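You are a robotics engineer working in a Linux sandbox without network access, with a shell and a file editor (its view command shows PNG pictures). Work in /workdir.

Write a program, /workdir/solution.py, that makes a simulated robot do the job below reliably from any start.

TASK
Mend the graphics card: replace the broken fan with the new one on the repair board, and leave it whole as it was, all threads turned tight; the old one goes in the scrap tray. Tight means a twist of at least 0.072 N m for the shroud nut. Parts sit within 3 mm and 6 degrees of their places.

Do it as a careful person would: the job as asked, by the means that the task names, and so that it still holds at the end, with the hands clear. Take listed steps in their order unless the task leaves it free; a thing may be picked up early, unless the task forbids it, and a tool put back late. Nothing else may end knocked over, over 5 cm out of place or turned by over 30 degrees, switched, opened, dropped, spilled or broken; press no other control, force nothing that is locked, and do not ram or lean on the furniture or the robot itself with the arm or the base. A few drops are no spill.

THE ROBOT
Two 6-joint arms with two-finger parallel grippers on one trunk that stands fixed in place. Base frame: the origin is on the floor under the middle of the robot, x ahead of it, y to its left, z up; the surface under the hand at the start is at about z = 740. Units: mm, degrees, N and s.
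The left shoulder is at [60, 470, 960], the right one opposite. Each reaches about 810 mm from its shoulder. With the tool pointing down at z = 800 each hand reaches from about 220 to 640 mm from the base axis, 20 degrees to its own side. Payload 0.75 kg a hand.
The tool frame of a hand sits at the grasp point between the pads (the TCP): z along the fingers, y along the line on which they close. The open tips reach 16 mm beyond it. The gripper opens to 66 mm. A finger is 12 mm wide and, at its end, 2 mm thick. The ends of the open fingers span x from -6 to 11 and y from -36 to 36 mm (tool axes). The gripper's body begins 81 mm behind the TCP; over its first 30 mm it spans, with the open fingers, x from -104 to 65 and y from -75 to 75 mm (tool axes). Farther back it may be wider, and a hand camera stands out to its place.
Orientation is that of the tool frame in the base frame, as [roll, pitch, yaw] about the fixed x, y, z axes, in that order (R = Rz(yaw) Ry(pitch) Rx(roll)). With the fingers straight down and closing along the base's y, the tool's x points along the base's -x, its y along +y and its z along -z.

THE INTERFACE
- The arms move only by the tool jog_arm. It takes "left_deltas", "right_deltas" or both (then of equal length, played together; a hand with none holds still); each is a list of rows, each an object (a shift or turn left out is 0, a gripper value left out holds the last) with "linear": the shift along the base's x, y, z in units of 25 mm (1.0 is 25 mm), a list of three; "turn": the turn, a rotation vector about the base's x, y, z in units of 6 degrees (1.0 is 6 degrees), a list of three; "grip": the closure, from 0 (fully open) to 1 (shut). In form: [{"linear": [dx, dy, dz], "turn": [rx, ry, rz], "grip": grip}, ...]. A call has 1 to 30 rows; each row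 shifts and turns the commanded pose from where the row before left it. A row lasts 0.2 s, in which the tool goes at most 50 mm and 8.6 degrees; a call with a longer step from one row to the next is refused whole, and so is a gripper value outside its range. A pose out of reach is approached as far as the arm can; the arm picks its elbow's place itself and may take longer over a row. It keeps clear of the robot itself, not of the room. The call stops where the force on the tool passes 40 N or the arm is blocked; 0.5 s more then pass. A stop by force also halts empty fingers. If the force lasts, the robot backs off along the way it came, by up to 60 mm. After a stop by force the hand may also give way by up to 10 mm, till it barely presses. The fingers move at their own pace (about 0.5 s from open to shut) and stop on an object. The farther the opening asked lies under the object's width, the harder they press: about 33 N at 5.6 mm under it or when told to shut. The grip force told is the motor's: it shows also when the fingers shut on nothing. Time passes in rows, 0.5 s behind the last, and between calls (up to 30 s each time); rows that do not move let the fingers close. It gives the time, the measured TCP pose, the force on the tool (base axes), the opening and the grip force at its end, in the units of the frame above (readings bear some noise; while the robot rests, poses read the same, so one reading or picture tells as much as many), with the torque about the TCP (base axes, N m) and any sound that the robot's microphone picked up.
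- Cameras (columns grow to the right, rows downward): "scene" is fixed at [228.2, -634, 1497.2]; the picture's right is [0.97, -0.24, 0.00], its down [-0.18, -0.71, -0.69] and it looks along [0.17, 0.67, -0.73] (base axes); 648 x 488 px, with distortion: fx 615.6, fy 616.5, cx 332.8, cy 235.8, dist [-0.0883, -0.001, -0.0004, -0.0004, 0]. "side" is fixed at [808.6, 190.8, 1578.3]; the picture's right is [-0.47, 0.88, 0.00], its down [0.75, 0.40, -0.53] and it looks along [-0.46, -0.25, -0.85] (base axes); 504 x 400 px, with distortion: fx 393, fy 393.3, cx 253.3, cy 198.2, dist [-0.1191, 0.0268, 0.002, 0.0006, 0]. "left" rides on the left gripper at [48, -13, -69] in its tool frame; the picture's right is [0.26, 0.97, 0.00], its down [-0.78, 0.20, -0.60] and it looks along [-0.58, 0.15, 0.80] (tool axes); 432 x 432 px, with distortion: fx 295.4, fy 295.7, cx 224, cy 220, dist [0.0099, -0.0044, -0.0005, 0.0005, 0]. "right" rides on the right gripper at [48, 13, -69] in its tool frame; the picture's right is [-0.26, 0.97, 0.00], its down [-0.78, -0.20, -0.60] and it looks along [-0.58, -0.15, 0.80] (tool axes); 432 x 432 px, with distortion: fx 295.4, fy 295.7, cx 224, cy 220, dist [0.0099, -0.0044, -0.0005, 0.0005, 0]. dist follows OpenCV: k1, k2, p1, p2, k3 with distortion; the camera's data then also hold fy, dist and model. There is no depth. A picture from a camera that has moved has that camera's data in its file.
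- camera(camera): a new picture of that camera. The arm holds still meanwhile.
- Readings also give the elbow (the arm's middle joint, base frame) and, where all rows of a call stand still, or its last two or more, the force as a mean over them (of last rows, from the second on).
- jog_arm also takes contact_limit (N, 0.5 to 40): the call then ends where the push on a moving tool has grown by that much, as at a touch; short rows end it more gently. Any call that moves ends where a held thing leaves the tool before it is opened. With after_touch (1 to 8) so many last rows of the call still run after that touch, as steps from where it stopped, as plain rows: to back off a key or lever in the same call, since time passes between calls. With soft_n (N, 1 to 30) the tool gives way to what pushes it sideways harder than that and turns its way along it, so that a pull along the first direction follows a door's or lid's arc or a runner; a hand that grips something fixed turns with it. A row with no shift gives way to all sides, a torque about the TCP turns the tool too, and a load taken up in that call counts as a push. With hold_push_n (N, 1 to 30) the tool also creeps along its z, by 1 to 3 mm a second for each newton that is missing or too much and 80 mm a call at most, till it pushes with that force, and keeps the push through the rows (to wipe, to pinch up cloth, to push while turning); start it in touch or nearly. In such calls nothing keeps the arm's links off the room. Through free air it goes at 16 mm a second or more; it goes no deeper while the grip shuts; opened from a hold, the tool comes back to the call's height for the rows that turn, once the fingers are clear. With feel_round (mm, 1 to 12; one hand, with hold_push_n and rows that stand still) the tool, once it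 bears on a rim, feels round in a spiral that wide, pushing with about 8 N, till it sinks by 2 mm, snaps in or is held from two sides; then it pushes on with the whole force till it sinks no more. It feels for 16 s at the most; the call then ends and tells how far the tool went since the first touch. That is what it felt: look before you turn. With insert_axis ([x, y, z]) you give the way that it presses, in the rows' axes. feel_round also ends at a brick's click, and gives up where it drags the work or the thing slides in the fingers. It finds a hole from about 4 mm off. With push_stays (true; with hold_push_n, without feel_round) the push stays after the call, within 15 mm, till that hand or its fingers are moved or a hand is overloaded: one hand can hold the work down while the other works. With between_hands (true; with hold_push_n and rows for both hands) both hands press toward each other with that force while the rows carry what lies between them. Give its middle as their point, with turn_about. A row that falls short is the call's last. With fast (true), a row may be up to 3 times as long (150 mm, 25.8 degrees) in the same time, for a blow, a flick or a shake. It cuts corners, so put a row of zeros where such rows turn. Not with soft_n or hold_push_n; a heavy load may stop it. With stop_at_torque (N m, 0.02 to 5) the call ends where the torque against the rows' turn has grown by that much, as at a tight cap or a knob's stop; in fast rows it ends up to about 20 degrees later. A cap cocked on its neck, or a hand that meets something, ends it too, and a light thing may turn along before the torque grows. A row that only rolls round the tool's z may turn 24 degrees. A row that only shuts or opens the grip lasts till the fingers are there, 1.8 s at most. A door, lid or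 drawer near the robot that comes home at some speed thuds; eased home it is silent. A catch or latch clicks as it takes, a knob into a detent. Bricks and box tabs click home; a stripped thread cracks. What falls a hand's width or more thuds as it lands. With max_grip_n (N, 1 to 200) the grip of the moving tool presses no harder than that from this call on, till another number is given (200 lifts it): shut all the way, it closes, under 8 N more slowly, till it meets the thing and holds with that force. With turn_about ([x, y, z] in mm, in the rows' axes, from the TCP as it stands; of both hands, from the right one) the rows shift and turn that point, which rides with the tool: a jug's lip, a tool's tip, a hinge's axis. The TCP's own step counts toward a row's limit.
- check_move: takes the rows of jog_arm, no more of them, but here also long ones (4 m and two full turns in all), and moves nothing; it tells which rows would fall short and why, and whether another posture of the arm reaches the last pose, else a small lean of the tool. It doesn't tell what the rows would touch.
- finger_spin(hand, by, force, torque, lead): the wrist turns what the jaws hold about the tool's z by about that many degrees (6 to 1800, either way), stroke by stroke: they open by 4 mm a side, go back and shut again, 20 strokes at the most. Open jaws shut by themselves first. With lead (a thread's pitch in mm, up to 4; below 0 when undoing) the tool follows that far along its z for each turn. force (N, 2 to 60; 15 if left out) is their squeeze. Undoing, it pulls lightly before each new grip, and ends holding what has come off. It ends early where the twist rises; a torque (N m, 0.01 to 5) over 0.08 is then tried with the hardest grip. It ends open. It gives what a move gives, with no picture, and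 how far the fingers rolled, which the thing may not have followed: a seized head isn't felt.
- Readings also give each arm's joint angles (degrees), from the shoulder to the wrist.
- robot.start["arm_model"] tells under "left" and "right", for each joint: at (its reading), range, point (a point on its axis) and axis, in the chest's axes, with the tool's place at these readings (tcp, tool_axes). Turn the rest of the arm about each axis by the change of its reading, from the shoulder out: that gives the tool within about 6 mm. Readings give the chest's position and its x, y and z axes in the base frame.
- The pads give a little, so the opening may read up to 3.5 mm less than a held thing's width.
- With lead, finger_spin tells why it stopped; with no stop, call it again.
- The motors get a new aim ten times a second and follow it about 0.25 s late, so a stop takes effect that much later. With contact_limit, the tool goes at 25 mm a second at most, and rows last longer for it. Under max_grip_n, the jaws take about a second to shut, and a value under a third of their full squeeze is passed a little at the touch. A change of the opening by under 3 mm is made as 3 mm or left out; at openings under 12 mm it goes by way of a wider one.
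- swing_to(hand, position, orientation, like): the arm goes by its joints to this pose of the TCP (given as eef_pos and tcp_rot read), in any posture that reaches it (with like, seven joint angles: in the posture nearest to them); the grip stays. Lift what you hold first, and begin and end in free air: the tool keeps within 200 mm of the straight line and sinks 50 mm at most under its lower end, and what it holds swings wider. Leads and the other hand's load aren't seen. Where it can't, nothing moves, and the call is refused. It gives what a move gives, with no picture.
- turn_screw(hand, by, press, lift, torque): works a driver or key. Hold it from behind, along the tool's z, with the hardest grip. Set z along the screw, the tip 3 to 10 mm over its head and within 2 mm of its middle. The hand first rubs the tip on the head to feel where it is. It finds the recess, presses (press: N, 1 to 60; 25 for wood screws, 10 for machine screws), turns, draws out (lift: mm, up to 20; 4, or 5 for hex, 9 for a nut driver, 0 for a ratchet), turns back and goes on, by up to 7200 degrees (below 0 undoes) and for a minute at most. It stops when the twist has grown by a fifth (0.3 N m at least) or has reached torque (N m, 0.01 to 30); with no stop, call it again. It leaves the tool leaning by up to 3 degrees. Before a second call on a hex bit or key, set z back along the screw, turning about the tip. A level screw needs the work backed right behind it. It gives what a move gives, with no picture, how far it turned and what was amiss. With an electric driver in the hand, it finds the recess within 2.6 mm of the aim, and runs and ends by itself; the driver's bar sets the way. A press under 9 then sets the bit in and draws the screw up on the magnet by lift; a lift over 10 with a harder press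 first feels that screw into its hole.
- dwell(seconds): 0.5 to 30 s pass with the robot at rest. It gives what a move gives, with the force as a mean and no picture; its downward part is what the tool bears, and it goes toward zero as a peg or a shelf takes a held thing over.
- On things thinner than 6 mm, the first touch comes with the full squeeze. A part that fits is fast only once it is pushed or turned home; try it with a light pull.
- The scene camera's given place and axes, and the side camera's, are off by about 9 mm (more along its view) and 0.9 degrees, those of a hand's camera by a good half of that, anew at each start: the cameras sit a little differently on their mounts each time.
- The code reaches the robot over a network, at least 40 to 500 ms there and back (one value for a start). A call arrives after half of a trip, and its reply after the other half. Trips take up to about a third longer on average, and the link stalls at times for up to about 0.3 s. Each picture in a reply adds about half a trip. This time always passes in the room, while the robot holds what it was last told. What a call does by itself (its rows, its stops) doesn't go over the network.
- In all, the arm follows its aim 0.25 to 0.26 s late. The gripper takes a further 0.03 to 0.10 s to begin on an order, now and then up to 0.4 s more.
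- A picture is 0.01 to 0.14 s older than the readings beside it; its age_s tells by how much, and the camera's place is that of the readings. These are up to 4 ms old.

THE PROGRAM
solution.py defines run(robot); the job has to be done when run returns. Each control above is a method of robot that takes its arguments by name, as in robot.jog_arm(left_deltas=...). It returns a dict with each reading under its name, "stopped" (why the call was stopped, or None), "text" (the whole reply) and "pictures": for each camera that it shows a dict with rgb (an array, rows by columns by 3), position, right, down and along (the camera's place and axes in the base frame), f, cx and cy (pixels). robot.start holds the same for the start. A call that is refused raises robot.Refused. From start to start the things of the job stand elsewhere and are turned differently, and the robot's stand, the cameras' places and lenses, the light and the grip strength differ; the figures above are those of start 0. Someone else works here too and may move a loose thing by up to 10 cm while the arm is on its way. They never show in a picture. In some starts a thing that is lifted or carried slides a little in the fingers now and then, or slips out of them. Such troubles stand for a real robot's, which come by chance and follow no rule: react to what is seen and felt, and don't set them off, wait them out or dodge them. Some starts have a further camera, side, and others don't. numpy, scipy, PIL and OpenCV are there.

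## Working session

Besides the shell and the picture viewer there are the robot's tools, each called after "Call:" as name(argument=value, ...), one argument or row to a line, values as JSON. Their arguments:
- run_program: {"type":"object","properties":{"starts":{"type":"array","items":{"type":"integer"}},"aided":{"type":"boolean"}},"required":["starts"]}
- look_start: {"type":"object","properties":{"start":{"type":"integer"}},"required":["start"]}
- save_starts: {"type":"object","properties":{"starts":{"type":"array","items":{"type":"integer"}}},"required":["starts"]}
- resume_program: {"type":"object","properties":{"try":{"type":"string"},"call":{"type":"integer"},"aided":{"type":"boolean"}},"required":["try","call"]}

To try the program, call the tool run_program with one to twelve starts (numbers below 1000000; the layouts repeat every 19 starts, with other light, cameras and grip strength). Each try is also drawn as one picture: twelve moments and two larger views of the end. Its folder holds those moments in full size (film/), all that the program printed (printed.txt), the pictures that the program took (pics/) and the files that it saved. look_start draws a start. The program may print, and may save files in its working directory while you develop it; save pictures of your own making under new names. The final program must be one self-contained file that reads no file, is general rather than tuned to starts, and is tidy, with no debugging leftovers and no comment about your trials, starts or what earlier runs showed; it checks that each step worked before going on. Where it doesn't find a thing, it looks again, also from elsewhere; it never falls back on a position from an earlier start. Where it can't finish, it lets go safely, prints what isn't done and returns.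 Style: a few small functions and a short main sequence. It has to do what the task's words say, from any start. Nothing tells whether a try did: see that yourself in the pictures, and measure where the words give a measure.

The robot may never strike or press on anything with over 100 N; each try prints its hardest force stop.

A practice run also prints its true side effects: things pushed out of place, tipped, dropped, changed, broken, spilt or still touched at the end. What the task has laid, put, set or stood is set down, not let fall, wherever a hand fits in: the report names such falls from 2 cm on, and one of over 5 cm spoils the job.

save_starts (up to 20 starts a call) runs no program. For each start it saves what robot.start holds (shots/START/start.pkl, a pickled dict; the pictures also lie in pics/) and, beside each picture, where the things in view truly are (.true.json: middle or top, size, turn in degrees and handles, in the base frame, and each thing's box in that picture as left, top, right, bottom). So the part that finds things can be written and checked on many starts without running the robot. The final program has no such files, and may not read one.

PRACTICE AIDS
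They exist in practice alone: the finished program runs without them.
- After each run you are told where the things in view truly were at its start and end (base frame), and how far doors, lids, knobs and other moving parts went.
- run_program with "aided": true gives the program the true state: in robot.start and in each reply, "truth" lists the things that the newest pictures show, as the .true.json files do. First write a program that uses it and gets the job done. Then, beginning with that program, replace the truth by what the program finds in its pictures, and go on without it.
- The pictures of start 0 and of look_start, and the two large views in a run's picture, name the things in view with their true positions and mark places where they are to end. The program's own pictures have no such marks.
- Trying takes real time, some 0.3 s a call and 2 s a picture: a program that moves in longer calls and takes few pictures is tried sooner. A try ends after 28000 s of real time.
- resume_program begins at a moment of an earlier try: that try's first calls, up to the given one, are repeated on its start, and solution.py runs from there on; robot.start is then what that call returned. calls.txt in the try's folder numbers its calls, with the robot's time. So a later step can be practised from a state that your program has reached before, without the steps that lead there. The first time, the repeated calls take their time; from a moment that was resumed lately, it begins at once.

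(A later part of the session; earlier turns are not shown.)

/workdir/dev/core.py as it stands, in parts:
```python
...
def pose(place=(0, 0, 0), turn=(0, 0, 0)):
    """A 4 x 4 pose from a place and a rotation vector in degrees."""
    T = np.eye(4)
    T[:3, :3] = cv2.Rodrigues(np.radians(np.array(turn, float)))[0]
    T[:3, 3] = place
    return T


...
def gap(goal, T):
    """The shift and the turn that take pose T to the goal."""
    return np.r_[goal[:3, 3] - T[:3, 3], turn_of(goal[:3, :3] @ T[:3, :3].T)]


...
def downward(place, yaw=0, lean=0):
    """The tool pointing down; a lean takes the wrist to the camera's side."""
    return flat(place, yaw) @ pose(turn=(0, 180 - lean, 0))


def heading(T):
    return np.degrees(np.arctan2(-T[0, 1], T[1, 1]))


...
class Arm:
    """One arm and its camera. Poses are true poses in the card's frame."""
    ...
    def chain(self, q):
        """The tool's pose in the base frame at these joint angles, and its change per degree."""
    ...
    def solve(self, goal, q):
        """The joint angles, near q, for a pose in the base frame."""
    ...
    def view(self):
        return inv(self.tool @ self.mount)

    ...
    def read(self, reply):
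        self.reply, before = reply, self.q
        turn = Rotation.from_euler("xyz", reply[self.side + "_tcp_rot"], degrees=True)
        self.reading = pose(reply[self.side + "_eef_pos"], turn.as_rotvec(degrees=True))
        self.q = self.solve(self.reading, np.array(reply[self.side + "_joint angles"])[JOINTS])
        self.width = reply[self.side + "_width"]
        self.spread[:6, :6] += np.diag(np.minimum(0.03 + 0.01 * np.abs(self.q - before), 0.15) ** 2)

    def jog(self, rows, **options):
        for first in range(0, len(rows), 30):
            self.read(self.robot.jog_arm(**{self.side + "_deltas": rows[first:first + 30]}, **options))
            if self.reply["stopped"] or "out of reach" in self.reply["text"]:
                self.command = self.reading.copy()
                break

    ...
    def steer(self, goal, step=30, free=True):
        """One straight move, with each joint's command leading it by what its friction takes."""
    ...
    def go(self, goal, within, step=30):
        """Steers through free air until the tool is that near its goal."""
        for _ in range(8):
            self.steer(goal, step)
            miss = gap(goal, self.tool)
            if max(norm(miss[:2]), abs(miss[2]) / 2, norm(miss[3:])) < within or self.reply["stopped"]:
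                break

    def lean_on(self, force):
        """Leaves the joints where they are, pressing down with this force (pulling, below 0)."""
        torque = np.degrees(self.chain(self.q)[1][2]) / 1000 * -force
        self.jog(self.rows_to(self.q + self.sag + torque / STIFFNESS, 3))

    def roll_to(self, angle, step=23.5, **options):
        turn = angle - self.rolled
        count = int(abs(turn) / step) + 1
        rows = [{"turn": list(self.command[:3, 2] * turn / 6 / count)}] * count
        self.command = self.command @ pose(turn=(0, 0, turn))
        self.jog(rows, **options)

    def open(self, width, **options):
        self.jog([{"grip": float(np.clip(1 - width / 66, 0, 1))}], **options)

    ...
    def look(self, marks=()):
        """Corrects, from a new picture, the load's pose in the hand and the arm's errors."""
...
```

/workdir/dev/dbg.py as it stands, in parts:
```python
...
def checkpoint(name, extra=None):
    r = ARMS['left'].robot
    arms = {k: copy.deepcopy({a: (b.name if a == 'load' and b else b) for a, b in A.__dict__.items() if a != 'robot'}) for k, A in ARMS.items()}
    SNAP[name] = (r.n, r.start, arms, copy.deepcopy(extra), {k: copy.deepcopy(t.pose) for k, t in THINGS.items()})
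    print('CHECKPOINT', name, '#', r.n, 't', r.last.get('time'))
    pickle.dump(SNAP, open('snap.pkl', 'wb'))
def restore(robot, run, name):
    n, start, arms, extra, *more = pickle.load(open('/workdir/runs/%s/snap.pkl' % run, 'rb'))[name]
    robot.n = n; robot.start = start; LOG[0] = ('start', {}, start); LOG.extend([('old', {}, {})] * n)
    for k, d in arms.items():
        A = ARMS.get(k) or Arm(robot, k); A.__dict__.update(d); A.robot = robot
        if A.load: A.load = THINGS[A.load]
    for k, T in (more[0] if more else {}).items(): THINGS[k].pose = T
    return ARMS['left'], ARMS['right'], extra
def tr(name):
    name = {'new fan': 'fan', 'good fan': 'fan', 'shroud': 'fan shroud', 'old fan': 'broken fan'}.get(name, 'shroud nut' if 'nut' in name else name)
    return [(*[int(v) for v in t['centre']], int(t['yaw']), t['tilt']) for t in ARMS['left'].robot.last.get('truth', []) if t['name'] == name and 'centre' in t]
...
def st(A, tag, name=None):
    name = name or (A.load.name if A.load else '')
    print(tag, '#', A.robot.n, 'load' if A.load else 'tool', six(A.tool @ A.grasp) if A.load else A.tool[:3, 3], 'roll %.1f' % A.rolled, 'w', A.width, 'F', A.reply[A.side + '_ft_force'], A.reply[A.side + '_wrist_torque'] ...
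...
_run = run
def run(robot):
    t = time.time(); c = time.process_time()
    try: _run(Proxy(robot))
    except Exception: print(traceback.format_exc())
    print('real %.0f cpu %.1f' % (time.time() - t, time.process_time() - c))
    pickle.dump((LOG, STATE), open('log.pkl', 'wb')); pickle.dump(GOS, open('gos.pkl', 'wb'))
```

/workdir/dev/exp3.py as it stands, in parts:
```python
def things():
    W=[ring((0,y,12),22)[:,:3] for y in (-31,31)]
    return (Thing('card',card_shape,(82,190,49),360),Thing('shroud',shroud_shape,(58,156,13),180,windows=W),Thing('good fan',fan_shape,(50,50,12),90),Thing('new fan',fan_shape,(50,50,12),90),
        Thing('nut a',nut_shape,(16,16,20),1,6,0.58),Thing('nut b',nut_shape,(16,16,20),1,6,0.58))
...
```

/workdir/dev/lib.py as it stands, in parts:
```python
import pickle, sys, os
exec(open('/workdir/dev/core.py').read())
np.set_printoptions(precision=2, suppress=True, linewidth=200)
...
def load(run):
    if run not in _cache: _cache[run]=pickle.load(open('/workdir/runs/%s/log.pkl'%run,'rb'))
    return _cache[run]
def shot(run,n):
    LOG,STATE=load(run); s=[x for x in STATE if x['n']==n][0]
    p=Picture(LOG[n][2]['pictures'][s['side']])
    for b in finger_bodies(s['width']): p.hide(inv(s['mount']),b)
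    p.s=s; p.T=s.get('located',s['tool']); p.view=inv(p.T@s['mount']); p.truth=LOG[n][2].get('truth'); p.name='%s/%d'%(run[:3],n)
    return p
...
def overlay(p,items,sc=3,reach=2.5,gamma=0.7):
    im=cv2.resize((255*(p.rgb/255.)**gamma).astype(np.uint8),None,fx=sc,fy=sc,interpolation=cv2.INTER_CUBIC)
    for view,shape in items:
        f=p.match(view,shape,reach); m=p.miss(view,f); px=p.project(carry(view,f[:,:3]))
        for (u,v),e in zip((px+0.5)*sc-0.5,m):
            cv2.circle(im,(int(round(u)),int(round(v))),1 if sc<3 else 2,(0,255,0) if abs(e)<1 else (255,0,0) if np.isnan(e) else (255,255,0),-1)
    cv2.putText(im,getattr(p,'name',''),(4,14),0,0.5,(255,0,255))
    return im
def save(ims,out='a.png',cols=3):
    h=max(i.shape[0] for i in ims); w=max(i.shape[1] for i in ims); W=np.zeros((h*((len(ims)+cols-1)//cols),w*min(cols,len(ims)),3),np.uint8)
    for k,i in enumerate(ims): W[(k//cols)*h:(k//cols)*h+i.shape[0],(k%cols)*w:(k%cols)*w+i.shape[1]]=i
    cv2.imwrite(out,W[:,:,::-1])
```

```bash
cd /workdir && head -62 runs/016_start9/printed.txt | cut -c1-190; cat > dev/show.py <<'EOF'
exec(open('/workdir/dev/lib.py').read())
SH={'shroud':shroud_shape,'card':card_shape,'tray':tray_shape,'scrap tray':tray_shape}
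def shp(n): return SH.get(n) or (nut_shape if 'nut' in n else fan_shape)
run=[d for d in sorted(os.listdir('runs')) if d.startswith(sys.argv[1])][0]; ims=[]
sc=int(os.environ.get('SC',2))
for n in sys.argv[2:]:
    p=shot(run,int(n)); s=p.s; items=[(V,shp(nm)) for nm,V,_ in s['fits'][-1:]]
    items+=[(p.view@s['things'][m],shp(m)) for m in s.get('marks',[])]
    ims.append(overlay(p,items,sc,gamma=0.8))
    if sc==2 and len(sys.argv)>6: ims[-1]=cv2.resize(ims[-1],(648,648),interpolation=cv2.INTER_AREA)
save(ims,'a.png',3 if len(ims)>4 else 2)
EOF
ls runs/016_start9/n*.png | xargs -n1 basename | tr '\n' ' '
```

```text
  refit new fan # 333 1.00 by [ 0.67  0.51  1.07  0.26 -0.    0.16] at [ 19.99 216.69   1.07]
  refit new fan # 335 0.99 by [-0.57 -0.21 -0.39  0.19  0.09 -0.05] at [ 19.51 216.32   0.68]
  refit new fan # 337 0.97 by [ 0.31 -0.14 -0.16 -0.03 -0.03  0.13] at [ 19.84 216.28   0.52]
grip # 338 load [ 19.84 216.28   0.52   0.41   0.12  17.24] roll 34.3 w 49.0 F [-1.6, 1.5, 3.0] 0.04 [(363, 237, 754, -73, 0), (344, -9, 780, -90, 0)]
  refit new fan # 339 0.98 by [-1.63 -0.24 -0.58 -0.19 -0.07 -0.14]
  refit new fan # 341 0.95 by [-0.03  0.05  0.06  0.08 -0.    0.14]
lifted # 341 load [ 21.48 214.79  16.89   0.23   0.1   17.07] roll 34.8 w 49.0 F [-0.4, 1.0, -6.3] -0.09 [(367, 237, 770, -73, 0), (344, -9, 780, -90, 0)]
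  refit new fan # 343 0.95 by [ 0.01 -0.05 -0.05 -0.07  0.01 -0.07]
CHECKPOINT fan held # 343 t None
  refit new fan # 346 0.87 by [ 0.01 -0.02 -0.04 -0.11  0.15 -0.06]
  locate left # 346 True 123 0.85 1 jump [-0.26 -0.1  -0.54 -0.14  0.    0.36]
over # 346 load [-0.07 30.23 57.41 -0.43  0.26  0.18] roll 33.5 w 49.0 F [-5.6, 7.9, 0.6] -0.02 [(343, 52, 812, -90, 0), (344, -9, 780, -90, 0)]
  refit new fan # 350 0.74 by [-0.01 -0.06  0.02 -0.25  0.03 -0.02]
  locate left # 350 True 179 0.85 1 jump [-0.34  0.4   0.12 -0.09  0.02 -0.02]
  go left [ 0.01 31.67 52.01] (0.5, 2) calls 8 miss [-1.08  1.21 -0.9   0.22  0.23 -0.03] # 358
hover # 358 load [ 1.15 29.72 34.41 -0.22 -0.23  0.03] roll 33.0 w 49.0 F [2.0, -2.5, 1.9] -0.01 [(345, 52, 789, -90, 0), (344, -9, 780, -90, 0)]
down # 359 load [ 1.96 28.97 31.21 -0.51 -0.34  0.06] roll 33.1 w 49.0 F [-4.7, 7.9, 13.1] 0.02 [(345, 51, 786, -90, 0), (344, -9, 780, -90, 0)]
  refit new fan # 360 0.71 by [-0.04  0.03  0.16  0.14  0.32 -0.01]
  locate left # 360 True 181 0.87 1 jump [-0.09 -0.1   0.31 -0.04 -0.02 -0.01]
seen # 360 load [ 1.84 28.88 31.68 -0.42 -0.04  0.04] roll 33.1 w 49.0 F [-4.7, 7.9, 13.1] 0.02 [(345, 51, 786, -90, 0), (344, -9, 780, -90, 0)]
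  refit new fan # 363 0.74 by [-0.02  0.07  0.09  0.07  0.06  0.05]
  locate left # 363 True 183 0.87 1 jump [-0.11  0.05 -0.26  0.04  0.03  0.  ]
hover # 367 load [ 0.12 31.38 33.26  0.19 -0.05 -0.13] roll 32.9 w 49.0 F [3.7, -5.7, -3.1] 0.0 [(344, 53, 788, -90, 0), (344, -9, 780, -90, 0)]
down # 368 load [ 0.53 30.34 25.47 -0.18 -0.27  0.03] roll 32.8 w 49.0 F [0.1, 0.3, 11.1] 0.02 [(344, 52, 780, -90, 0), (344, -10, 780, -90, 0)]
  refit new fan # 369 0.74 by [-0.03  0.    0.13  0.04  0.26  0.06]
  locate left # 369 True 178 0.86 1 jump [ 0.09 -0.08  0.28 -0.05 -0.02  0.02]
seen # 369 load [ 0.6  30.25 25.88 -0.2  -0.04  0.11] roll 32.8 w 49.0 F [0.1, 0.3, 11.1] 0.02 [(344, 52, 780, -90, 0), (344, -10, 780, -90, 0)]
  refit new fan # 373 0.80 by [-0.26 -0.08  0.29  0.04 -0.09  0.07] at [ 0.34 30.17 26.17]
left # 373 tool [ 0.59 31.32 74.3 ] roll 32.7 w 61.9 F [0.2, -0.5, -5.2] 0.0 [(344, 52, 780, -90, 0), (344, -10, 780, -90, 0)]
CHECKPOINT fan in # 374 t 594.4
  refit shroud # 377 1.00 by [-0.69  1.31 -1.08 -0.17  0.09  0.08] at [89.31  0.31 -1.08]
  refit shroud # 379 1.00 by [ 0.84 -0.43  0.62 -0.12  0.07 -0.04] at [90.14 -0.12 -0.46]
  refit shroud # 381 1.00 by [-0.01  0.35  0.01 -0.03  0.01  0.02] at [90.13  0.24 -0.45]
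grip # 382 load [90.13  0.24 -0.45 -0.31  0.18  0.06] roll 38.8 w 57.4 F [9.0, -11.3, 8.0] 0.02 [(432, 20, 755, -90, 0)]
  refit shroud # 383 1.00 by [-0.75 -0.3  -0.13 -0.04 -0.18  0.21]
  refit shroud # 385 1.00 by [-0.02  0.06  0.06  0.12  0.05  0.01]
lifted # 385 load [89.33  1.48 10.52 -0.07  0.46  0.12] roll 39.1 w 57.4 F [1.1, -1.0, -5.4] 0.0 [(432, 22, 765, -90, 0)]
  refit shroud # 387 1.00 by [-0.01  0.04  0.02 -0.02  0.01 -0.01]
CHECKPOINT shroud held # 387 t None
  refit shroud # 391 1.00 by [ 0.01 -0.01 -0.01  0.03  0.02  0.02]
  locate left # 391 True 138 0.74 1 jump [-0.56 -0.26 -0.42  0.11  0.06  0.1 ]
over # 391 load [-1.17  1.6  54.77  0.37  0.34  0.34] roll 31.4 w 57.4 F [-1.5, 3.6, -2.0] -0.01 [(342, 23, 810, -90, 0)]
  refit shroud # 394 1.00 by [ 0.   -0.02 -0.   -0.   -0.03 -0.  ]
  locate left # 394 True 129 0.83 1 jump [ 0.24 -0.    0.07  0.   -0.02  0.07]
  go left [-0.04  0.06 58.5 ] (0.5, 2) calls 8 miss [ 0.45  0.22  0.17  0.02  0.04 -0.1 ] # 402
hover # 402 load [-0.43 -0.22 40.33 -0.02 -0.04  0.1 ] roll 31.5 w 57.4 F [3.6, -6.8, -0.4] 0.06 [(343, 22, 796, -90, 0)]
down # 403 load [ 0.16 -0.74 27.08 -0.22  0.03 -0.13] roll 31.9 w 57.4 F [0.7, -0.8, 11.0] -0.03 [(344, 21, 782, -90, 0)]
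  refit shroud # 404 0.99 by [-0.01 -0.04  0.11 -0.02 -0.05 -0.02]
  locate left # 404 True 85 1.00 1 jump [ 0.2   0.11  0.16  0.05  0.   -0.03]
seen # 404 load [ 0.35 -0.66 27.35 -0.19 -0.02 -0.18] roll 31.9 w 57.4 F [0.7, -0.8, 11.0] -0.03 [(344, 21, 783, -90, 0)]
  refit shroud # 408 0.99 by [0.33 0.33 0.12 0.09 0.2  0.11] at [ 0.68 -0.33 27.46]
left # 408 tool [ 0.92 -1.25 77.76] roll 32.1 w 66.1 F [0.3, -1.0, -5.8] 0.0 [(344, 21, 783, -90, 0)]
CHECKPOINT shroud on # 409 t 638.3
  refit nut a # 413 0.70 by [-1.61 -0.42  0.5  -0.02 -0.01 -0.  ] at [  0.39 128.58   0.5 ]
  refit nut a # 415 0.69 by [ 0.06  0.81  0.15 -0.03 -0.01 -0.  ] at [  0.45 129.38   0.65]
  refit nut a # 418 0.70 by [-0.17  0.15  0.02 -0.    0.01 -0.  ] at [  0.28 129.53   0.67]
grip # 419 load [  0.28 129.53   0.67  -0.06  -0.01  -0.  ] roll 40.6 w 14.4 F [5.5, -7.1, -0.1] 0.05 [(347, 151, 759, -134, 1), (343, -110, 758, -61, 0)]
  refit nut a # 420 0.56 by [ 1.39 -0.17  0.9   0.02  0.77  0.  ]
  refit nut a # 422 0.55 by [ 0.17 -0.03  0.36 -0.69 -0.01  0.  ]
lifted # 422 load [ -0.09 128.27  18.6   -1.01  -0.31   0.07] roll 39.3 w 14.4 F [6.6, -5.7, -6.0] 0.04 [(345, 150, 776, -134, 2), (343, -110, 758, -61, 0)]
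  refit nut a # 424 0.38 by [ 0.18  0.11 -0.32  0.53 -0.05  0.  ]
CHECKPOINT nut held # 424 t None
n333.png n335.png n337.png n339.png n341.png n343.png n346.png n350.png n360.png n363.png n369.png n373.png n377.png n379.png n381.png n383.png n385.png n387.png n391.png n394.png n404.png n408.png n413.png n415.png n418.png n420.png n422.png n424.png n426.png n429.png n439.png 
```

```bash
cd /workdir && cat > dev/joints.py <<'EOF'
exec(open('/workdir/dev/lib.py').read())
def track(run,prev,name,side='left'):
    """per call: command in joints, reading in joints"""
    LOG,STATE=load(run)
    class Rb: pass
    r=Rb(); r.start=LOG[0][2]; A=Arm(r,side)
    if prev: A.__dict__.update({k:v for k,v in pickle.load(open('runs/%s/snap.pkl'%prev,'rb'))[name][2][side].items() if k!='load'})
    out=[]; C=A.command.copy()
    for n,(nm,k,rep) in enumerate(LOG):
        if nm=='swing_to' and k['hand']==side:
            C=pose(k['position'],Rotation.from_euler('xyz',k['orientation'],degrees=True).as_rotvec(degrees=True)); A.read(rep)
        if nm!='jog_arm' or side+'_deltas' not in k: continue
        cs=[]; qc=A.q.copy()
        for row in k[side+'_deltas']:
            C=C.copy(); C[:3,3]+=25*np.array(row.get('linear',(0,0,0))); C[:3,:3]=pose(turn=6*np.array(row.get('turn',(0,0,0))))[:3,:3]@C[:3,:3]
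            qc=A.solve(C,qc); cs.append(qc)
        q0=A.q.copy(); A.read(rep)
        if rep['stopped']: C=A.reading.copy()
        out.append(dict(n=n,q0=q0,q=A.q.copy(),cs=np.array(cs),T=A.reading.copy(),J=A.chain(A.q)[1],rows=k[side+'_deltas']))
    return out
if __name__=='__main__':
    o=track('016_start9','015_start9','seen')
    for a,b in ((347,368),(392,403),(427,438)):
        prev=None
        for x in o:
            if a<=x['n']<=b:
                print(x['n'],len(x['cs']),'moved',x['q']-x['q0'],'cmd-q0',x['cs'][-1]-x['q0'],'cmd-q',x['cs'][-1]-x['q'])
        print()
    print(x['J'][:3])
EOF
python3 dev/joints.py
```

```text
347 6 moved [ 0.02  2.21  0.97 -0.51 -2.6   0.25] cmd-q0 [ 0.11  2.38  0.08 -0.62 -2.52  0.42] cmd-q [ 0.09  0.17 -0.89 -0.12  0.08  0.17]
348 2 moved [ 0.11 -0.04 -0.6  -0.15 -0.06 -0.02] cmd-q0 [ 0.19 -1.41 -2.17 -0.02  0.25 -0.02] cmd-q [ 0.08 -1.38 -1.58  0.13  0.31  0.  ]
349 2 moved [ 0.07  0.07 -0.05 -0.1   0.29  0.2 ] cmd-q0 [ 0.02 -1.15 -0.43  0.25  0.47  0.02] cmd-q [-0.04 -1.23 -0.37  0.34  0.18 -0.18]
351 3 moved [ 0.17  0.69 -0.1  -0.07 -0.14  0.11] cmd-q0 [ 0.11  0.51 -1.38  0.02  0.16  0.12] cmd-q [-0.06 -0.17 -1.28  0.09  0.29  0.  ]
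352 3 moved [-0.05 -0.08  0.14 -0.03  0.17  0.06] cmd-q0 [-0.28 -1.78 -0.51  0.19  0.64 -0.08] cmd-q [-0.24 -1.7  -0.65  0.22  0.48 -0.14]
353 3 moved [ 0.   -0.15 -0.2  -0.03 -0.16 -0.08] cmd-q0 [-0.27 -1.82 -1.74  0.27  0.05 -0.18] cmd-q [-0.28 -1.67 -1.54  0.3   0.21 -0.1 ]
354 2 moved [-0.01 -0.14  0.39  0.16  0.07 -0.19] cmd-q0 [-0.32 -1.73 -0.48  0.33  0.62 -0.07] cmd-q [-0.3  -1.59 -0.87  0.17  0.55  0.12]
355 2 moved [-0.04 -0.02 -0.57 -0.02  0.1   0.16] cmd-q0 [-0.34 -0.67 -2.   -0.05  0.36  0.26] cmd-q [-0.29 -0.65 -1.43 -0.03  0.26  0.1 ]
356 3 moved [-0.07  0.03  0.8   0.01 -0.7  -0.15] cmd-q0 [-0.25 -0.45 -0.35 -0.    0.01 -0.02] cmd-q [-0.18 -0.48 -1.16 -0.01  0.71  0.13]
357 3 moved [ 0.04 -0.05 -0.94 -0.04  1.08  0.21] cmd-q0 [ 0.06 -0.72 -2.2  -0.03  1.2   0.24] cmd-q [ 0.02 -0.68 -1.26  0.01  0.12  0.03]
358 3 moved [ 0.01  0.06  0.24 -0.08 -0.58 -0.03] cmd-q0 [-0.09 -0.25 -0.35  0.06 -0.5  -0.13] cmd-q [-0.1  -0.3  -0.59  0.13  0.08 -0.1 ]
359 9 moved [-0.06  0.3   0.11  0.08 -0.73 -0.07] cmd-q0 [-0.14  0.99 -0.25  0.22 -1.18 -0.06] cmd-q [-0.08  0.69 -0.36  0.14 -0.45  0.01]
361 2 moved [ 0.02 -0.33  0.11 -0.09  0.53  0.04] cmd-q0 [ 0.14 -2.23 -0.32 -0.3   1.01  0.36] cmd-q [ 0.13 -1.9  -0.43 -0.21  0.49  0.32]
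362 2 moved [ 0.09 -0.33  0.3  -0.32  0.1   0.34] cmd-q0 [ 0.18 -2.04 -0.31 -0.28  0.53  0.4 ] cmd-q [ 0.09 -1.71 -0.61  0.04  0.43  0.06]
364 3 moved [ 0.04  0.18  0.22  0.15 -0.44 -0.31] cmd-q0 [ 0.    0.02 -0.46  0.37 -0.38 -0.29] cmd-q [-0.04 -0.15 -0.69  0.22  0.06  0.02]
365 2 moved [-0.01 -0.01 -0.28 -0.03  0.16  0.09] cmd-q0 [-0.21 -1.15 -1.52  0.11  0.29  0.22] cmd-q [-0.2  -1.14 -1.24  0.14  0.13  0.12]
366 2 moved [-0.01  0.05  0.13 -0.03  0.04 -0.1 ] cmd-q0 [-0.16 -1.03 -0.41  0.17 -0.09  0.06] cmd-q [-0.14 -1.08 -0.54  0.2  -0.13  0.16]
367 2 moved [ 0.03  0.02 -0.03 -0.1  -0.04  0.07] cmd-q0 [-0.1  -1.53 -0.59  0.25 -0.22  0.22] cmd-q [-0.12 -1.55 -0.56  0.34 -0.18  0.15]
368 8 moved [ 0.02  0.69  0.38  0.02 -1.51  0.18] cmd-q0 [-0.23  0.86 -0.25  0.37 -1.56  0.12] cmd-q [-0.25  0.17 -0.62  0.35 -0.05 -0.06]

392 4 moved [ 0.09  0.56  0.82 -0.06 -2.11 -0.  ] cmd-q0 [ 0.24  0.55 -0.03  0.09 -2.23 -0.1 ] cmd-q [ 0.15 -0.02 -0.86  0.15 -0.12 -0.1 ]
393 2 moved [ 0.02  0.19 -0.12 -0.06  0.01 -0.06] cmd-q0 [-0.18  0.24 -1.64  0.26  0.28 -0.2 ] cmd-q [-0.2   0.04 -1.52  0.31  0.28 -0.14]
395 4 moved [-0.01  0.52 -0.41  0.08 -0.42 -0.03] cmd-q0 [-0.22  0.38 -1.55  0.55 -0.34 -0.3 ] cmd-q [-0.21 -0.13 -1.14  0.47  0.08 -0.27]
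396 3 moved [ 0.01  0.01  0.02  0.05  0.47 -0.03] cmd-q0 [-0.23 -1.05 -0.42  0.33  0.58 -0.36] cmd-q [-0.24 -1.06 -0.44  0.28  0.11 -0.33]
397 2 moved [ 0.02 -0.04  0.06 -0.02 -0.18 -0.57] cmd-q0 [-0.27 -1.16 -0.33  0.18 -0.34 -0.41] cmd-q [-0.28 -1.12 -0.4   0.2  -0.16  0.15]
398 2 moved [ 0.   -0.07  0.17  0.01 -0.32  0.31] cmd-q0 [-0.32 -0.6  -0.32  0.24 -0.11  0.55] cmd-q [-0.32 -0.54 -0.49  0.23  0.2   0.24]
399 2 moved [-0.01  0.1  -0.13 -0.13  0.22  0.43] cmd-q0 [-0.35 -0.03 -0.91  0.21  0.48  0.14] cmd-q [-0.34 -0.13 -0.78  0.34  0.27 -0.3 ]
400 2 moved [-0.   -0.05  0.1   0.25 -0.04 -0.21] cmd-q0 [-0.37 -1.07 -0.37  0.57  0.18 -0.43] cmd-q [-0.37 -1.02 -0.47  0.32  0.22 -0.23]
401 2 moved [-0.01  0.05 -0.09 -0.06  0.13  0.01] cmd-q0 [-0.39 -0.45 -0.72  0.    0.3  -0.33] cmd-q [-0.38 -0.5  -0.64  0.06  0.17 -0.33]
402 2 moved [-0.01 -0.02  0.18 -0.15 -0.14 -0.04] cmd-q0 [-0.41 -1.06 -0.37  0.   -0.06 -0.42] cmd-q [-0.4  -1.04 -0.56  0.16  0.08 -0.39]
403 12 moved [-0.09  1.3   0.28  0.19 -1.7  -0.41] cmd-q0 [-0.43  1.35 -0.16  0.44 -1.92 -0.45] cmd-q [-0.33  0.05 -0.44  0.25 -0.21 -0.04]

427 2 moved [-0.42  0.17  0.36  0.34 -1.3  -0.13] cmd-q0 [-0.83 -0.1   0.56  1.   -1.92 -0.58] cmd-q [-0.4  -0.28  0.2   0.66 -0.62 -0.45]
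428 2 moved [ 0.04 -0.21  0.54  0.33 -0.37 -0.21] cmd-q0 [-0.03 -1.81  0.41  0.85 -0.84 -0.43] cmd-q [-0.08 -1.6  -0.13  0.52 -0.46 -0.21]
430 3 moved [-0.43  0.28  0.07  0.94 -0.56 -1.01] cmd-q0 [-0.59  0.23 -0.59  0.91 -0.79 -0.66] cmd-q [-0.16 -0.05 -0.66 -0.02 -0.23  0.35]
431 2 moved [ 0.2   0.06 -0.03 -0.47  0.32  0.54] cmd-q0 [ 0.25 -0.43 -0.89 -0.58  0.24  0.84] cmd-q [ 0.05 -0.5  -0.86 -0.11 -0.08  0.3 ]
432 2 moved [ 0.06  0.02 -0.09 -0.11  0.03  0.32] cmd-q0 [ 0.09 -1.11 -0.9   0.04 -0.49  0.4 ] cmd-q [ 0.03 -1.13 -0.8   0.15 -0.52  0.08]
433 2 moved [ 0.01 -0.03  0.12  0.01 -0.45  0.02] cmd-q0 [-0.05 -1.3  -0.3   0.33 -0.59 -0.13] cmd-q [-0.06 -1.26 -0.42  0.32 -0.14 -0.15]
434 2 moved [-0.02  0.01 -0.02  0.07 -0.07 -0.06] cmd-q0 [-0.09 -0.93 -0.91  0.34  0.31 -0.16] cmd-q [-0.06 -0.94 -0.88  0.27  0.38 -0.1 ]
435 2 moved [0. 0. 0. 0. 0. 0.] cmd-q0 [ 0.03 -1.08 -0.92  0.14  0.55 -0.07] cmd-q [ 0.03 -1.08 -0.92  0.14  0.55 -0.07]
436 2 moved [ 0.11 -0.05  0.11 -0.14  0.6   0.15] cmd-q0 [ 0.03 -1.08 -0.95  0.14  0.72 -0.07] cmd-q [-0.08 -1.04 -1.06  0.27  0.12 -0.22]
437 3 moved [-0.01  0.04 -0.62  0.01  0.07 -0.12] cmd-q0 [-0.36 -0.57 -1.15  0.43 -0.43 -0.26] cmd-q [-0.34 -0.62 -0.53  0.41 -0.5  -0.14]
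438 8 moved [-0.03  0.52  0.96  0.2  -1.58 -0.08] cmd-q0 [-0.37  0.78  0.68  0.48 -1.84 -0.18] cmd-q [-0.34  0.26 -0.27  0.28 -0.26 -0.1 ]

[[-6.72 -1.46 -3.65 -2.34 -1.94  0.  ]
 [-4.91  2.06  5.16 -1.58  2.89  0.  ]
 [-0.   -8.32 -4.58 -0.1  -0.18  0.  ]]
```

```bash
cd /workdir && python3 - <<'EOF'
s=open('dev/core.py').read()
s=s.replace('''        for _ in range(8):
            self.steer(goal, step)
            miss = gap(goal, self.tool)
            if max(norm(miss[:2]), abs(miss[2]) / 2, norm(miss[3:])) < within or self.reply["stopped"]:
                break''','''        for attempt in range(14):
            self.steer(goal, step)
            miss = gap(goal, self.tool)
            if max(norm(miss[:2]), abs(miss[2]) / 2, norm(miss[3:])) < within * (1 + attempt / 8) or self.reply["stopped"]:
                break''')
open('dev/core.py','w').write(s)
s=open('dev/exp3.py').read()
open('dev/exp3lib.py','w').write(s[:s.index('def run(robot)')])
EOF
cat > dev/exp4.py <<'EOF'
def tq(A,n=4):
    A.jog([{}]*n); return A.reply[A.side+'_wrist_torque'][2]
def run(robot):
    card,shroud,good,new,na,nb=things()
    L,R,_=restore(robot,'016_start9','nut on')
    A=L; A.load=None; nm='shroud nut'
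    A.lean_on(2); st(A,'lean',nm); print([tq(A) for _ in range(5)])
    A.roll_to(165,stop_at_torque=0.08); st(A,'rolled',nm)
    for k in range(7):
        A.open(28); A.lean_on(0); A.roll_to(-165); h=heading(A.tool)
        A.go(downward((0,69,max(63,66.5-0.73*k)),h),0.9)
        A.open(0,max_grip_n=20); A.lean_on(2); st(A,'grip %d'%k,nm)
        if k<4:
            A.roll_to(165,stop_at_torque=0.08); st(A,'rolled',nm); print(tq(A),tq(A))
            if A.reply['stopped']: return
        else:
            checkpoint('stroke %d'%k)
            for a in range(-145,166,20):
                A.roll_to(a,7); t=tq(A); print(a,'%.2f'%(a-A.rolled),t,tr(nm)[0],A.width, A.reply['left_ft_force'])
                if abs(t)>0.14: checkpoint('tight'); print([tq(A) for _ in range(5)]); print(A.reply['text']); return
EOF
cat dev/core.py dev/exp3lib.py dev/exp4.py dev/dbg.py > solution.py; python3 -c "import solution"
```

```text
(no output)
```

Call:
resume_program(
  try="016_start9",
  call=439,
  aided=true,
)

```text
start 9: the program ran to its end; ended at 916 s after 147 calls; force stops 0; side effects: gpu nut0 is still touched; picture: runs/017_start9/film.png
truly, at the start (base frame, mm): fan shroud middle [343.0, 22.0, 783.0], turned -90.0 degrees; fan middle [365.0, 238.0, 754.0], turned -73.0 degrees; fan middle [343.0, -9.0, 780.0], turned -90.0 degrees; shroud nut middle [343.0, 91.0, 799.0], turned -90.0 degrees; shroud nut middle [343.0, -47.0, 799.0], turned -90.0 degrees; broken fan middle [343.0, 53.0, 780.0], turned -90.0 degrees; scrap tray top [403.0, -213.0, 752.0], turned -90.0 degrees; scrap tray middle [403.0, -213.0, 760.0], turned -90.0 degrees; graphics card middle [339.0, 23.0, 777.0], turned -90.0 degrees; repair board middle [363.0, 22.0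, 752.0], turned -90.0 degrees; graphics card leaflet middle [687.0, 28.0, 873.0], turned -81.0 degrees
truly, at the end (base frame, mm): fan shroud middle [343.0, 21.0, 783.0], turned -90.0 degrees; fan middle [343.0, 52.0, 780.0], turned -90.0 degrees; fan middle [343.0, -9.0, 780.0], turned -90.0 degrees; shroud nut middle [344.0, 91.0, 799.0], turned -143.0 degrees; shroud nut middle [343.0, -110.0, 758.0], turned -61.0 degrees; broken fan middle [263.0, 55.0, 754.0], turned -90.0 degrees; scrap tray top [403.0, -213.0, 752.0], turned -90.0 degrees; graphics card middle [339.0, 23.0, 777.0], turned -90.0 degrees; repair board middle [363.0, 22.0, 752.0], turned -90.0 degrees; scrap tray middle [403.0, -213.0, 760.0], turned -90.0 degrees; graphics card leaflet middle [687.0, 28.0, 873.0], turned -81.0 degrees
 14.8 F [1.7, -2.5, 1.8] -0.03 [(344, 91, 800, -102, 0), (343, -110, 758, -61, 0)]
CHECKPOINT stroke 5 # 530 t 830.9
-145 0.60 0.05 (344, 91, 800, -121, 0) 14.8 [0.7, -2.1, 1.5]
-125 -0.55 -0.05 (344, 91, 800, -142, 0) 14.8 [-3.1, 3.6, -0.8]
-105 0.14 0.07 (344, 91, 800, -161, 0) 14.8 [-5.0, 6.5, 1.3]
-85 0.10 0.04 (344, 91, 800, 179, 0) 14.8 [-4.3, 4.7, 0.6]
-65 0.03 0.07 (344, 91, 800, 159, 0) 14.8 [-4.0, 5.3, -0.1]
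-45 -0.05 0.07 (344, 91, 800, 139, 0) 14.8 [-6.4, 8.1, 1.1]
-25 0.21 0.07 (344, 90, 800, 119, 0) 14.8 [-5.7, 7.2, 1.7]
-5 0.06 0.05 (344, 90, 800, 98, 0) 14.8 [-5.1, 6.1, 0.7]
15 -0.29 -0.03 (344, 90, 800, 78, 0) 14.8 [-4.0, 6.8, -0.1]
35 -0.04 -0.04 (344, 90, 800, 58, 0) 14.8 [0.0, 1.1, 0.7]
55 0.51 0.05 (343, 90, 800, 39, 0) 14.8 [-1.4, 3.4, -0.1]
75 0.19 0.08 (343, 90, 800, 19, 0) 14.8 [-2.1, 2.9, 1.1]
95 -0.20 0.07 (343, 91, 800, -2, 0) 14.8 [-1.7, 2.4, 0.5]
115 -0.63 0.0 (343, 91, 799, -22, 0) 14.8 [1.5, -3.5, 0.5]
135 0.08 0.04 (343, 91, 799, -41, 0) 14.8 [1.4, -0.8, 0.0]
155 -0.07 -0.02 (343, 91, 799, -62, 0) 14.8 [2.3, -3.7, -0.8]
grip 6 # 569 tool [-1.19 68.95 63.61] roll -164.2 w 14.4 F [0.0, -0.5, -0.8] 0.01 [(343, 91, 799, -61, 0), (343, -110, 758, -61, 0)]
CHECKPOINT stroke 6 # 569 t 889.7
-145 0.36 0.05 (343, 91, 799, -80, 0) 14.4 [-3.6, 4.4, -0.4]
-125 -0.21 0.0 (343, 91, 799, -101, 0) 14.4 [0.9, -1.3, 0.5]
-105 -0.08 0.01 (343, 91, 799, -120, 0) 14.4 [0.5, -1.9, 0.7]
-85 0.52 0.03 (343, 91, 800, -133, 0) 14.4 [1.0, -1.5, -0.5]
-65 0.33 0.11 (343, 91, 799, -142, 0) 14.8 [-4.6, 6.7, 0.3]
-45 0.22 0.17 (344, 91, 799, -143, 0) 14.4 [-2.7, 3.2, 2.3]
CHECKPOINT tight # 581 t 907.7
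[0.1, 0.15, 0.16, 0.09, 0.07]
time: 915.6
left_eef_pos: [341.3, 85.2, 810.4]
left_tcp_rot: [179.0, 2.1, 168.8]
left_ft_force: [-3.9, 4.4, 1.1]
left_mean force: [-3.31, 4.95, 2.82]
left_wrist_torque: [-0.09, 0.05, 0.07]
left_width: 14.4
left_grasp_force: 18.1
left_joint angles: [54.7, 35.0, 0.0, 87.6, -2.6, 56.6, 44.9]
left_elbow: [187.8, 290.1, 1172.1]
right_eef_pos: [310.7, -233.4, 947.7]
right_tcp_rot: [178.8, -2.5, -171.2]
right_ft_force: [4.2, 3.6, -0.5]
right_mean force: [4.46, 3.38, -0.6]
right_wrist_torque: [-0.02, 0.08, -0.01]
right_width: 27.7
right_grasp_force: 0.0
right_joint angles: [42.0, 2.2, 0.0, 109.5, 2.6, 69.9, 32.2]
right_elbow: [112.8, -423.0, 1258.0]
left joints allow a turn about the tool's z of: [220.0, -130.0]
chest position: [-0.0, -0.1, 960.0]
chest axes: [[1.0, 0.0, 0.0001], [0.0, 1.0, 0.0], [-0.0001, 0.0, 1.0]]
real 415 cpu 0.7
```

```bash
cd /workdir && head -48 runs/017_start9/printed.txt | cut -c1-170
```

```text
lean # 440 tool [-1.28 68.86 68.95] roll 36.0 w 14.4 F [-0.9, 0.0, 8.0] 0.0 [(343, 91, 803, -134, 0), (343, -110, 758, -61, 0)]
[0.02, -0.02, -0.03, -0.02, -0.03]
rolled # 446 tool [-1.46 69.4  68.52] roll 164.5 w 14.4 F [1.8, -1.7, 4.4] -0.01 [(343, 91, 803, 96, 0), (343, -110, 758, -61, 0)]
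grip 0 # 453 tool [-1.01 68.96 65.98] roll -165.1 w 14.4 F [1.3, -1.4, 0.9] 0.03 [(343, 91, 803, 96, 0), (343, -110, 758, -61, 0)]
rolled # 454 tool [-1.43 69.46 65.39] roll 164.4 w 14.4 F [-1.0, 0.6, 2.9] -0.02 [(343, 91, 803, 127, 0), (343, -110, 758, -61, 0)]
0.0 0.01
grip 1 # 462 tool [-0.68 68.47 65.78] roll -164.8 w 14.4 F [3.1, -3.7, 3.2] 0.02 [(343, 91, 803, 126, 0), (343, -110, 758, -61, 0)]
rolled # 463 tool [-0.99 68.79 65.37] roll 164.3 w 14.4 F [-1.3, 1.9, -1.0] 0.01 [(343, 91, 802, 157, 0), (343, -110, 758, -61, 0)]
0.06 0.03
grip 2 # 472 tool [-0.57 67.81 65.46] roll -164.0 w 14.4 F [2.0, -3.4, 2.0] -0.01 [(343, 91, 802, 156, 0), (343, -110, 758, -61, 0)]
rolled # 473 tool [-0.46 68.12 64.85] roll 164.2 w 14.4 F [0.3, 0.1, 1.0] 0.05 [(343, 91, 801, -172, 0), (343, -110, 758, -61, 0)]
0.07 0.08
grip 3 # 483 tool [ 0.11 66.89 64.48] roll -164.0 w 14.4 F [2.8, -4.4, 3.9] 0.01 [(344, 91, 801, -173, 0), (343, -110, 758, -61, 0)]
rolled # 484 tool [ 0.18 67.8  64.17] roll 164.7 w 14.4 F [-0.5, -0.5, 0.0] 0.01 [(343, 91, 801, -141, 0), (343, -110, 758, -61, 0)]
0.01 0.0
grip 4 # 492 tool [-0.67 68.52 63.66] roll -164.7 w 14.4 F [-1.7, 2.8, 1.4] -0.02 [(344, 91, 801, -142, 0), (343, -110, 758, -61, 0)]
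CHECKPOINT stroke 4 # 492 t 772.4
-145 0.46 0.02 (343, 91, 801, -161, 0) 14.4 [-1.8, 2.1, -0.8]
-125 -0.13 0.08 (344, 91, 801, 178, 0) 14.4 [-1.5, 1.3, 1.2]
-105 0.18 0.07 (344, 91, 801, 159, 0) 14.4 [-1.2, 0.8, 0.8]
-85 -0.24 0.04 (344, 91, 801, 138, 0) 14.4 [-4.2, 4.6, -0.6]
-65 0.08 0.04 (344, 91, 801, 118, 0) 14.4 [-4.9, 5.7, -0.1]
-45 -0.25 0.01 (344, 91, 801, 98, 0) 14.4 [-5.0, 7.3, 1.0]
-25 0.34 0.08 (344, 91, 801, 78, 0) 14.4 [-4.6, 6.6, 0.5]
-5 0.33 0.04 (344, 91, 801, 58, 0) 14.4 [-2.0, 3.4, 0.3]
15 0.10 0.06 (344, 91, 801, 38, 0) 14.4 [-1.7, 3.8, -0.4]
35 -0.59 0.01 (344, 90, 801, 17, 0) 14.4 [-1.2, 1.3, -0.4]
55 0.31 0.0 (343, 90, 801, -2, 0) 14.4 [-1.2, 2.9, 0.1]
75 0.21 0.04 (344, 90, 801, -22, 0) 14.4 [-1.1, 4.1, 0.5]
95 -0.42 -0.01 (344, 90, 800, -43, 0) 14.4 [-0.4, 0.2, 0.7]
115 0.02 0.0 (343, 90, 800, -62, 0) 14.4 [-0.4, -1.2, -1.7]
135 -0.12 -0.02 (343, 91, 800, -82, 0) 14.4 [1.3, -1.5, -1.3]
155 -0.06 -0.02 (343, 91, 800, -102, 0) 14.4 [1.2, -2.2, -0.5]
grip 5 # 530 tool [-0.43 67.98 62.7 ] roll -164.0 w 14.8 F [1.7, -2.5, 1.8] -0.03 [(344, 91, 800, -102, 0), (343, -110, 758, -61, 0)]
CHECKPOINT stroke 5 # 530 t 830.9
-145 0.60 0.05 (344, 91, 800, -121, 0) 14.8 [0.7, -2.1, 1.5]
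-125 -0.55 -0.05 (344, 91, 800, -142, 0) 14.8 [-3.1, 3.6, -0.8]
-105 0.14 0.07 (344, 91, 800, -161, 0) 14.8 [-5.0, 6.5, 1.3]
-85 0.10 0.04 (344, 91, 800, 179, 0) 14.8 [-4.3, 4.7, 0.6]
-65 0.03 0.07 (344, 91, 800, 159, 0) 14.8 [-4.0, 5.3, -0.1]
-45 -0.05 0.07 (344, 91, 800, 139, 0) 14.8 [-6.4, 8.1, 1.1]
-25 0.21 0.07 (344, 90, 800, 119, 0) 14.8 [-5.7, 7.2, 1.7]
-5 0.06 0.05 (344, 90, 800, 98, 0) 14.8 [-5.1, 6.1, 0.7]
15 -0.29 -0.03 (344, 90, 800, 78, 0) 14.8 [-4.0, 6.8, -0.1]
35 -0.04 -0.04 (344, 90, 800, 58, 0) 14.8 [0.0, 1.1, 0.7]
55 0.51 0.05 (343, 90, 800, 39, 0) 14.8 [-1.4, 3.4, -0.1]
75 0.19 0.08 (343, 90, 800, 19, 0) 14.8 [-2.1, 2.9, 1.1]
95 -0.20 0.07 (343, 91, 800, -2, 0) 14.8 [-1.7, 2.4, 0.5]
```

```bash
cd /workdir && cat > dev/exp5.py <<'EOF'
def tq(A,n=8):
    v=[]
    for _ in range(n): A.jog([{}]); v.append(A.reply[A.side+'_wrist_torque'][2])
    return '%.3f (%.2f..%.2f) first3 %.3f'%(np.mean(v),v[0],v[-1],np.mean(v[:3]))
def run(robot):
    card,shroud,good,new,na,nb=things()
    L,R,_=restore(robot,'017_start9','tight')
    A=L; nm='shroud nut'
    print('rest',tq(A))
    for force in (20,25,30,200):
        A.open(28); A.lean_on(0); A.roll_to(-60); A.roll_to(-40); print('free',tq(A,6)); h=heading(A.tool)
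        A.go(downward((0,69,63),h),0.9)
        A.open(0,max_grip_n=force); A.lean_on(1); st(A,'grip %d'%force,nm); print(A.reply['left_grasp_force'])
        for a in (-20,20):
            A.roll_to(a,7); print(a,A.reply['left_wrist_torque'][2],tq(A),tr(nm)[0],A.width,A.reply['left_grasp_force'])
    checkpoint('hard')
    A.roll_to(100,23); print(A.reply['left_wrist_torque'][2],tq(A),tr(nm)[0],A.width)
    for a in range(90,20,-10):
        A.roll_to(a,7); print(a,A.reply['left_wrist_torque'][2],tq(A,3),tr(nm)[0],A.width)
    A.open(28); A.roll_to(0); A.go(downward((0,69,90),-90),2); A.look([shroud])
EOF
cat dev/core.py dev/exp3lib.py dev/exp5.py dev/dbg.py > solution.py; python3 -c "import solution"
```

```text
(no output)
```

Call:
resume_program(
  try="017_start9",
  call=581,
  aided=true,
)

```text
start 9: the program ran to its end; ended at 1091 s after 173 calls; force stops 0; side effects: none; picture: runs/018_start9/film.png
truly, at the start (base frame, mm): fan shroud middle [343.0, 22.0, 783.0], turned -90.0 degrees; fan middle [365.0, 238.0, 754.0], turned -73.0 degrees; fan middle [343.0, -9.0, 780.0], turned -90.0 degrees; shroud nut middle [343.0, 91.0, 799.0], turned -90.0 degrees; shroud nut middle [343.0, -47.0, 799.0], turned -90.0 degrees; broken fan middle [343.0, 53.0, 780.0], turned -90.0 degrees; scrap tray top [403.0, -213.0, 752.0], turned -90.0 degrees; scrap tray middle [403.0, -213.0, 760.0], turned -90.0 degrees; graphics card middle [339.0, 23.0, 777.0], turned -90.0 degrees; repair board middle [363.0, 22.0, 752.0], turned -90.0 degrees; graphics card leaflet middle [687.0, 28.0, 873.0], turned -81.0 degrees
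truly, at the end (base frame, mm): fan shroud middle [344.0, 22.0, 783.0], turned -90.0 degrees; fan middle [344.0, 54.0, 780.0], turned -90.0 degrees; fan middle [344.0, -9.0, 780.0], turned -90.0 degrees; shroud nut middle [344.0, 92.0, 799.0], turned -104.0 degrees; shroud nut middle [344.0, -109.0, 758.0], turned -61.0 degrees; broken fan middle [264.0, 56.0, 754.0], turned -90.0 degrees; scrap tray top [403.0, -213.0, 752.0], turned -90.0 degrees; graphics card middle [340.0, 24.0, 777.0], turned -90.0 degrees; repair board middle [364.0, 23.0, 752.0], turned -90.0 degrees; scrap tray middle [403.0, -213.0, 760.0], turned -90.0 degrees; graphics card leaflet middle [687.0, 28.0, 873.0], turned -81.0 degrees
rest 0.116 (0.15..0.09) first3 0.140
free -0.013 (0.02..-0.01) first3 -0.013
grip 20 # 602 tool [ 0.3  69.2  63.58] roll -40.4 w 14.4 F [-3.2, 3.4, 1.9] -0.01 [(344, 91, 799, -143, 0), (343, -110, 758, -61, 0)]
17.8
-20 0.04 -0.019 (0.03..-0.06) first3 0.007 (344, 91, 799, -142, 0) 14.4 18.5
20 0.23 0.109 (0.19..0.06) first3 0.157 (344, 91, 799, -143, 0) 14.4 18.7
free -0.025 (-0.03..-0.03) first3 -0.027
grip 25 # 633 tool [ 0.   69.07 63.5 ] roll -39.9 w 14.4 F [0.2, 1.4, 0.4] -0.03 [(344, 91, 799, -144, 0), (344, -110, 758, -61, 0)]
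24.4
-20 0.14 0.086 (0.11..0.06) first3 0.093 (344, 91, 799, -147, 0) 14.4 24.6
20 0.14 0.069 (0.10..0.09) first3 0.083 (344, 91, 799, -149, 0) 14.4 24.8
free -0.027 (-0.03..-0.03) first3 -0.013
grip 30 # 664 tool [ 1.1  68.83 64.84] roll -39.9 w 14.4 F [-0.6, 0.0, -0.7] -0.03 [(344, 91, 799, -149, 0), (344, -110, 758, -61, 0)]
33.0
-20 0.23 0.119 (0.18..0.07) first3 0.183 (344, 91, 799, -155, 0) 14.4 33.3
20 0.08 -0.016 (0.05..-0.06) first3 0.023 (344, 92, 799, -155, 0) 14.4 32.8
free 0.028 (0.04..0.03) first3 0.017
grip 200 # 695 tool [ 0.5  69.59 63.28] roll -39.2 w 14.4 F [-3.2, 3.4, -1.1] -0.05 [(344, 91, 799, -155, 0), (344, -109, 758, -61, 0)]
33.0
-20 0.28 0.077 (0.18..0.04) first3 0.137 (344, 92, 799, -157, 0) 14.4 32.9
20 0.14 0.036 (0.08..0.02) first3 0.050 (345, 92, 799, -157, 0) 14.1 33.1
CHECKPOINT hard # 713 t 1048.3
0.3 0.165 (0.21..0.12) first3 0.193 (345, 92, 799, -160, 0) 14.4
90 -0.22 -0.103 (-0.14..-0.07) first3 -0.103 (345, 91, 799, -159, 0) 14.4
80 -0.26 -0.170 (-0.22..-0.15) first3 -0.170 (344, 92, 799, -154, 0) 14.4
70 -0.18 -0.130 (-0.15..-0.11) first3 -0.130 (344, 92, 799, -143, 0) 14.4
60 -0.08 -0.117 (-0.12..-0.14) first3 -0.117 (344, 92, 800, -134, 0) 14.4
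50 -0.02 -0.087 (-0.09..-0.11) first3 -0.087 (344, 92, 800, -123, 0) 14.4
40 0.0 -0.047 (-0.03..-0.04) first3 -0.047 (344, 92, 800, -113, 0) 14.4
30 -0.05 -0.073 (-0.06..-0.09) first3 -0.073 (344, 92, 800, -104, 0) 14.4
  locate left # 754 True 104 0.95 1 jump [ 0.81 -1.04 -0.12 -0.02 -0.14 -0.36]
real 364 cpu 0.8
```

```bash
cd /workdir && cat runs/018_start9/printed.txt | cut -c1-170
```

```text
rest 0.116 (0.15..0.09) first3 0.140
free -0.013 (0.02..-0.01) first3 -0.013
grip 20 # 602 tool [ 0.3  69.2  63.58] roll -40.4 w 14.4 F [-3.2, 3.4, 1.9] -0.01 [(344, 91, 799, -143, 0), (343, -110, 758, -61, 0)]
17.8
-20 0.04 -0.019 (0.03..-0.06) first3 0.007 (344, 91, 799, -142, 0) 14.4 18.5
20 0.23 0.109 (0.19..0.06) first3 0.157 (344, 91, 799, -143, 0) 14.4 18.7
free -0.025 (-0.03..-0.03) first3 -0.027
grip 25 # 633 tool [ 0.   69.07 63.5 ] roll -39.9 w 14.4 F [0.2, 1.4, 0.4] -0.03 [(344, 91, 799, -144, 0), (344, -110, 758, -61, 0)]
24.4
-20 0.14 0.086 (0.11..0.06) first3 0.093 (344, 91, 799, -147, 0) 14.4 24.6
20 0.14 0.069 (0.10..0.09) first3 0.083 (344, 91, 799, -149, 0) 14.4 24.8
free -0.027 (-0.03..-0.03) first3 -0.013
grip 30 # 664 tool [ 1.1  68.83 64.84] roll -39.9 w 14.4 F [-0.6, 0.0, -0.7] -0.03 [(344, 91, 799, -149, 0), (344, -110, 758, -61, 0)]
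33.0
-20 0.23 0.119 (0.18..0.07) first3 0.183 (344, 91, 799, -155, 0) 14.4 33.3
20 0.08 -0.016 (0.05..-0.06) first3 0.023 (344, 92, 799, -155, 0) 14.4 32.8
free 0.028 (0.04..0.03) first3 0.017
grip 200 # 695 tool [ 0.5  69.59 63.28] roll -39.2 w 14.4 F [-3.2, 3.4, -1.1] -0.05 [(344, 91, 799, -155, 0), (344, -109, 758, -61, 0)]
33.0
-20 0.28 0.077 (0.18..0.04) first3 0.137 (344, 92, 799, -157, 0) 14.4 32.9
20 0.14 0.036 (0.08..0.02) first3 0.050 (345, 92, 799, -157, 0) 14.1 33.1
CHECKPOINT hard # 713 t 1048.3
0.3 0.165 (0.21..0.12) first3 0.193 (345, 92, 799, -160, 0) 14.4
90 -0.22 -0.103 (-0.14..-0.07) first3 -0.103 (345, 91, 799, -159, 0) 14.4
80 -0.26 -0.170 (-0.22..-0.15) first3 -0.170 (344, 92, 799, -154, 0) 14.4
70 -0.18 -0.130 (-0.15..-0.11) first3 -0.130 (344, 92, 799, -143, 0) 14.4
60 -0.08 -0.117 (-0.12..-0.14) first3 -0.117 (344, 92, 800, -134, 0) 14.4
50 -0.02 -0.087 (-0.09..-0.11) first3 -0.087 (344, 92, 800, -123, 0) 14.4
40 0.0 -0.047 (-0.03..-0.04) first3 -0.047 (344, 92, 800, -113, 0) 14.4
30 -0.05 -0.073 (-0.06..-0.09) first3 -0.073 (344, 92, 800, -104, 0) 14.4
  locate left # 754 True 104 0.95 1 jump [ 0.81 -1.04 -0.12 -0.02 -0.14 -0.36]
real 364 cpu 0.8
```

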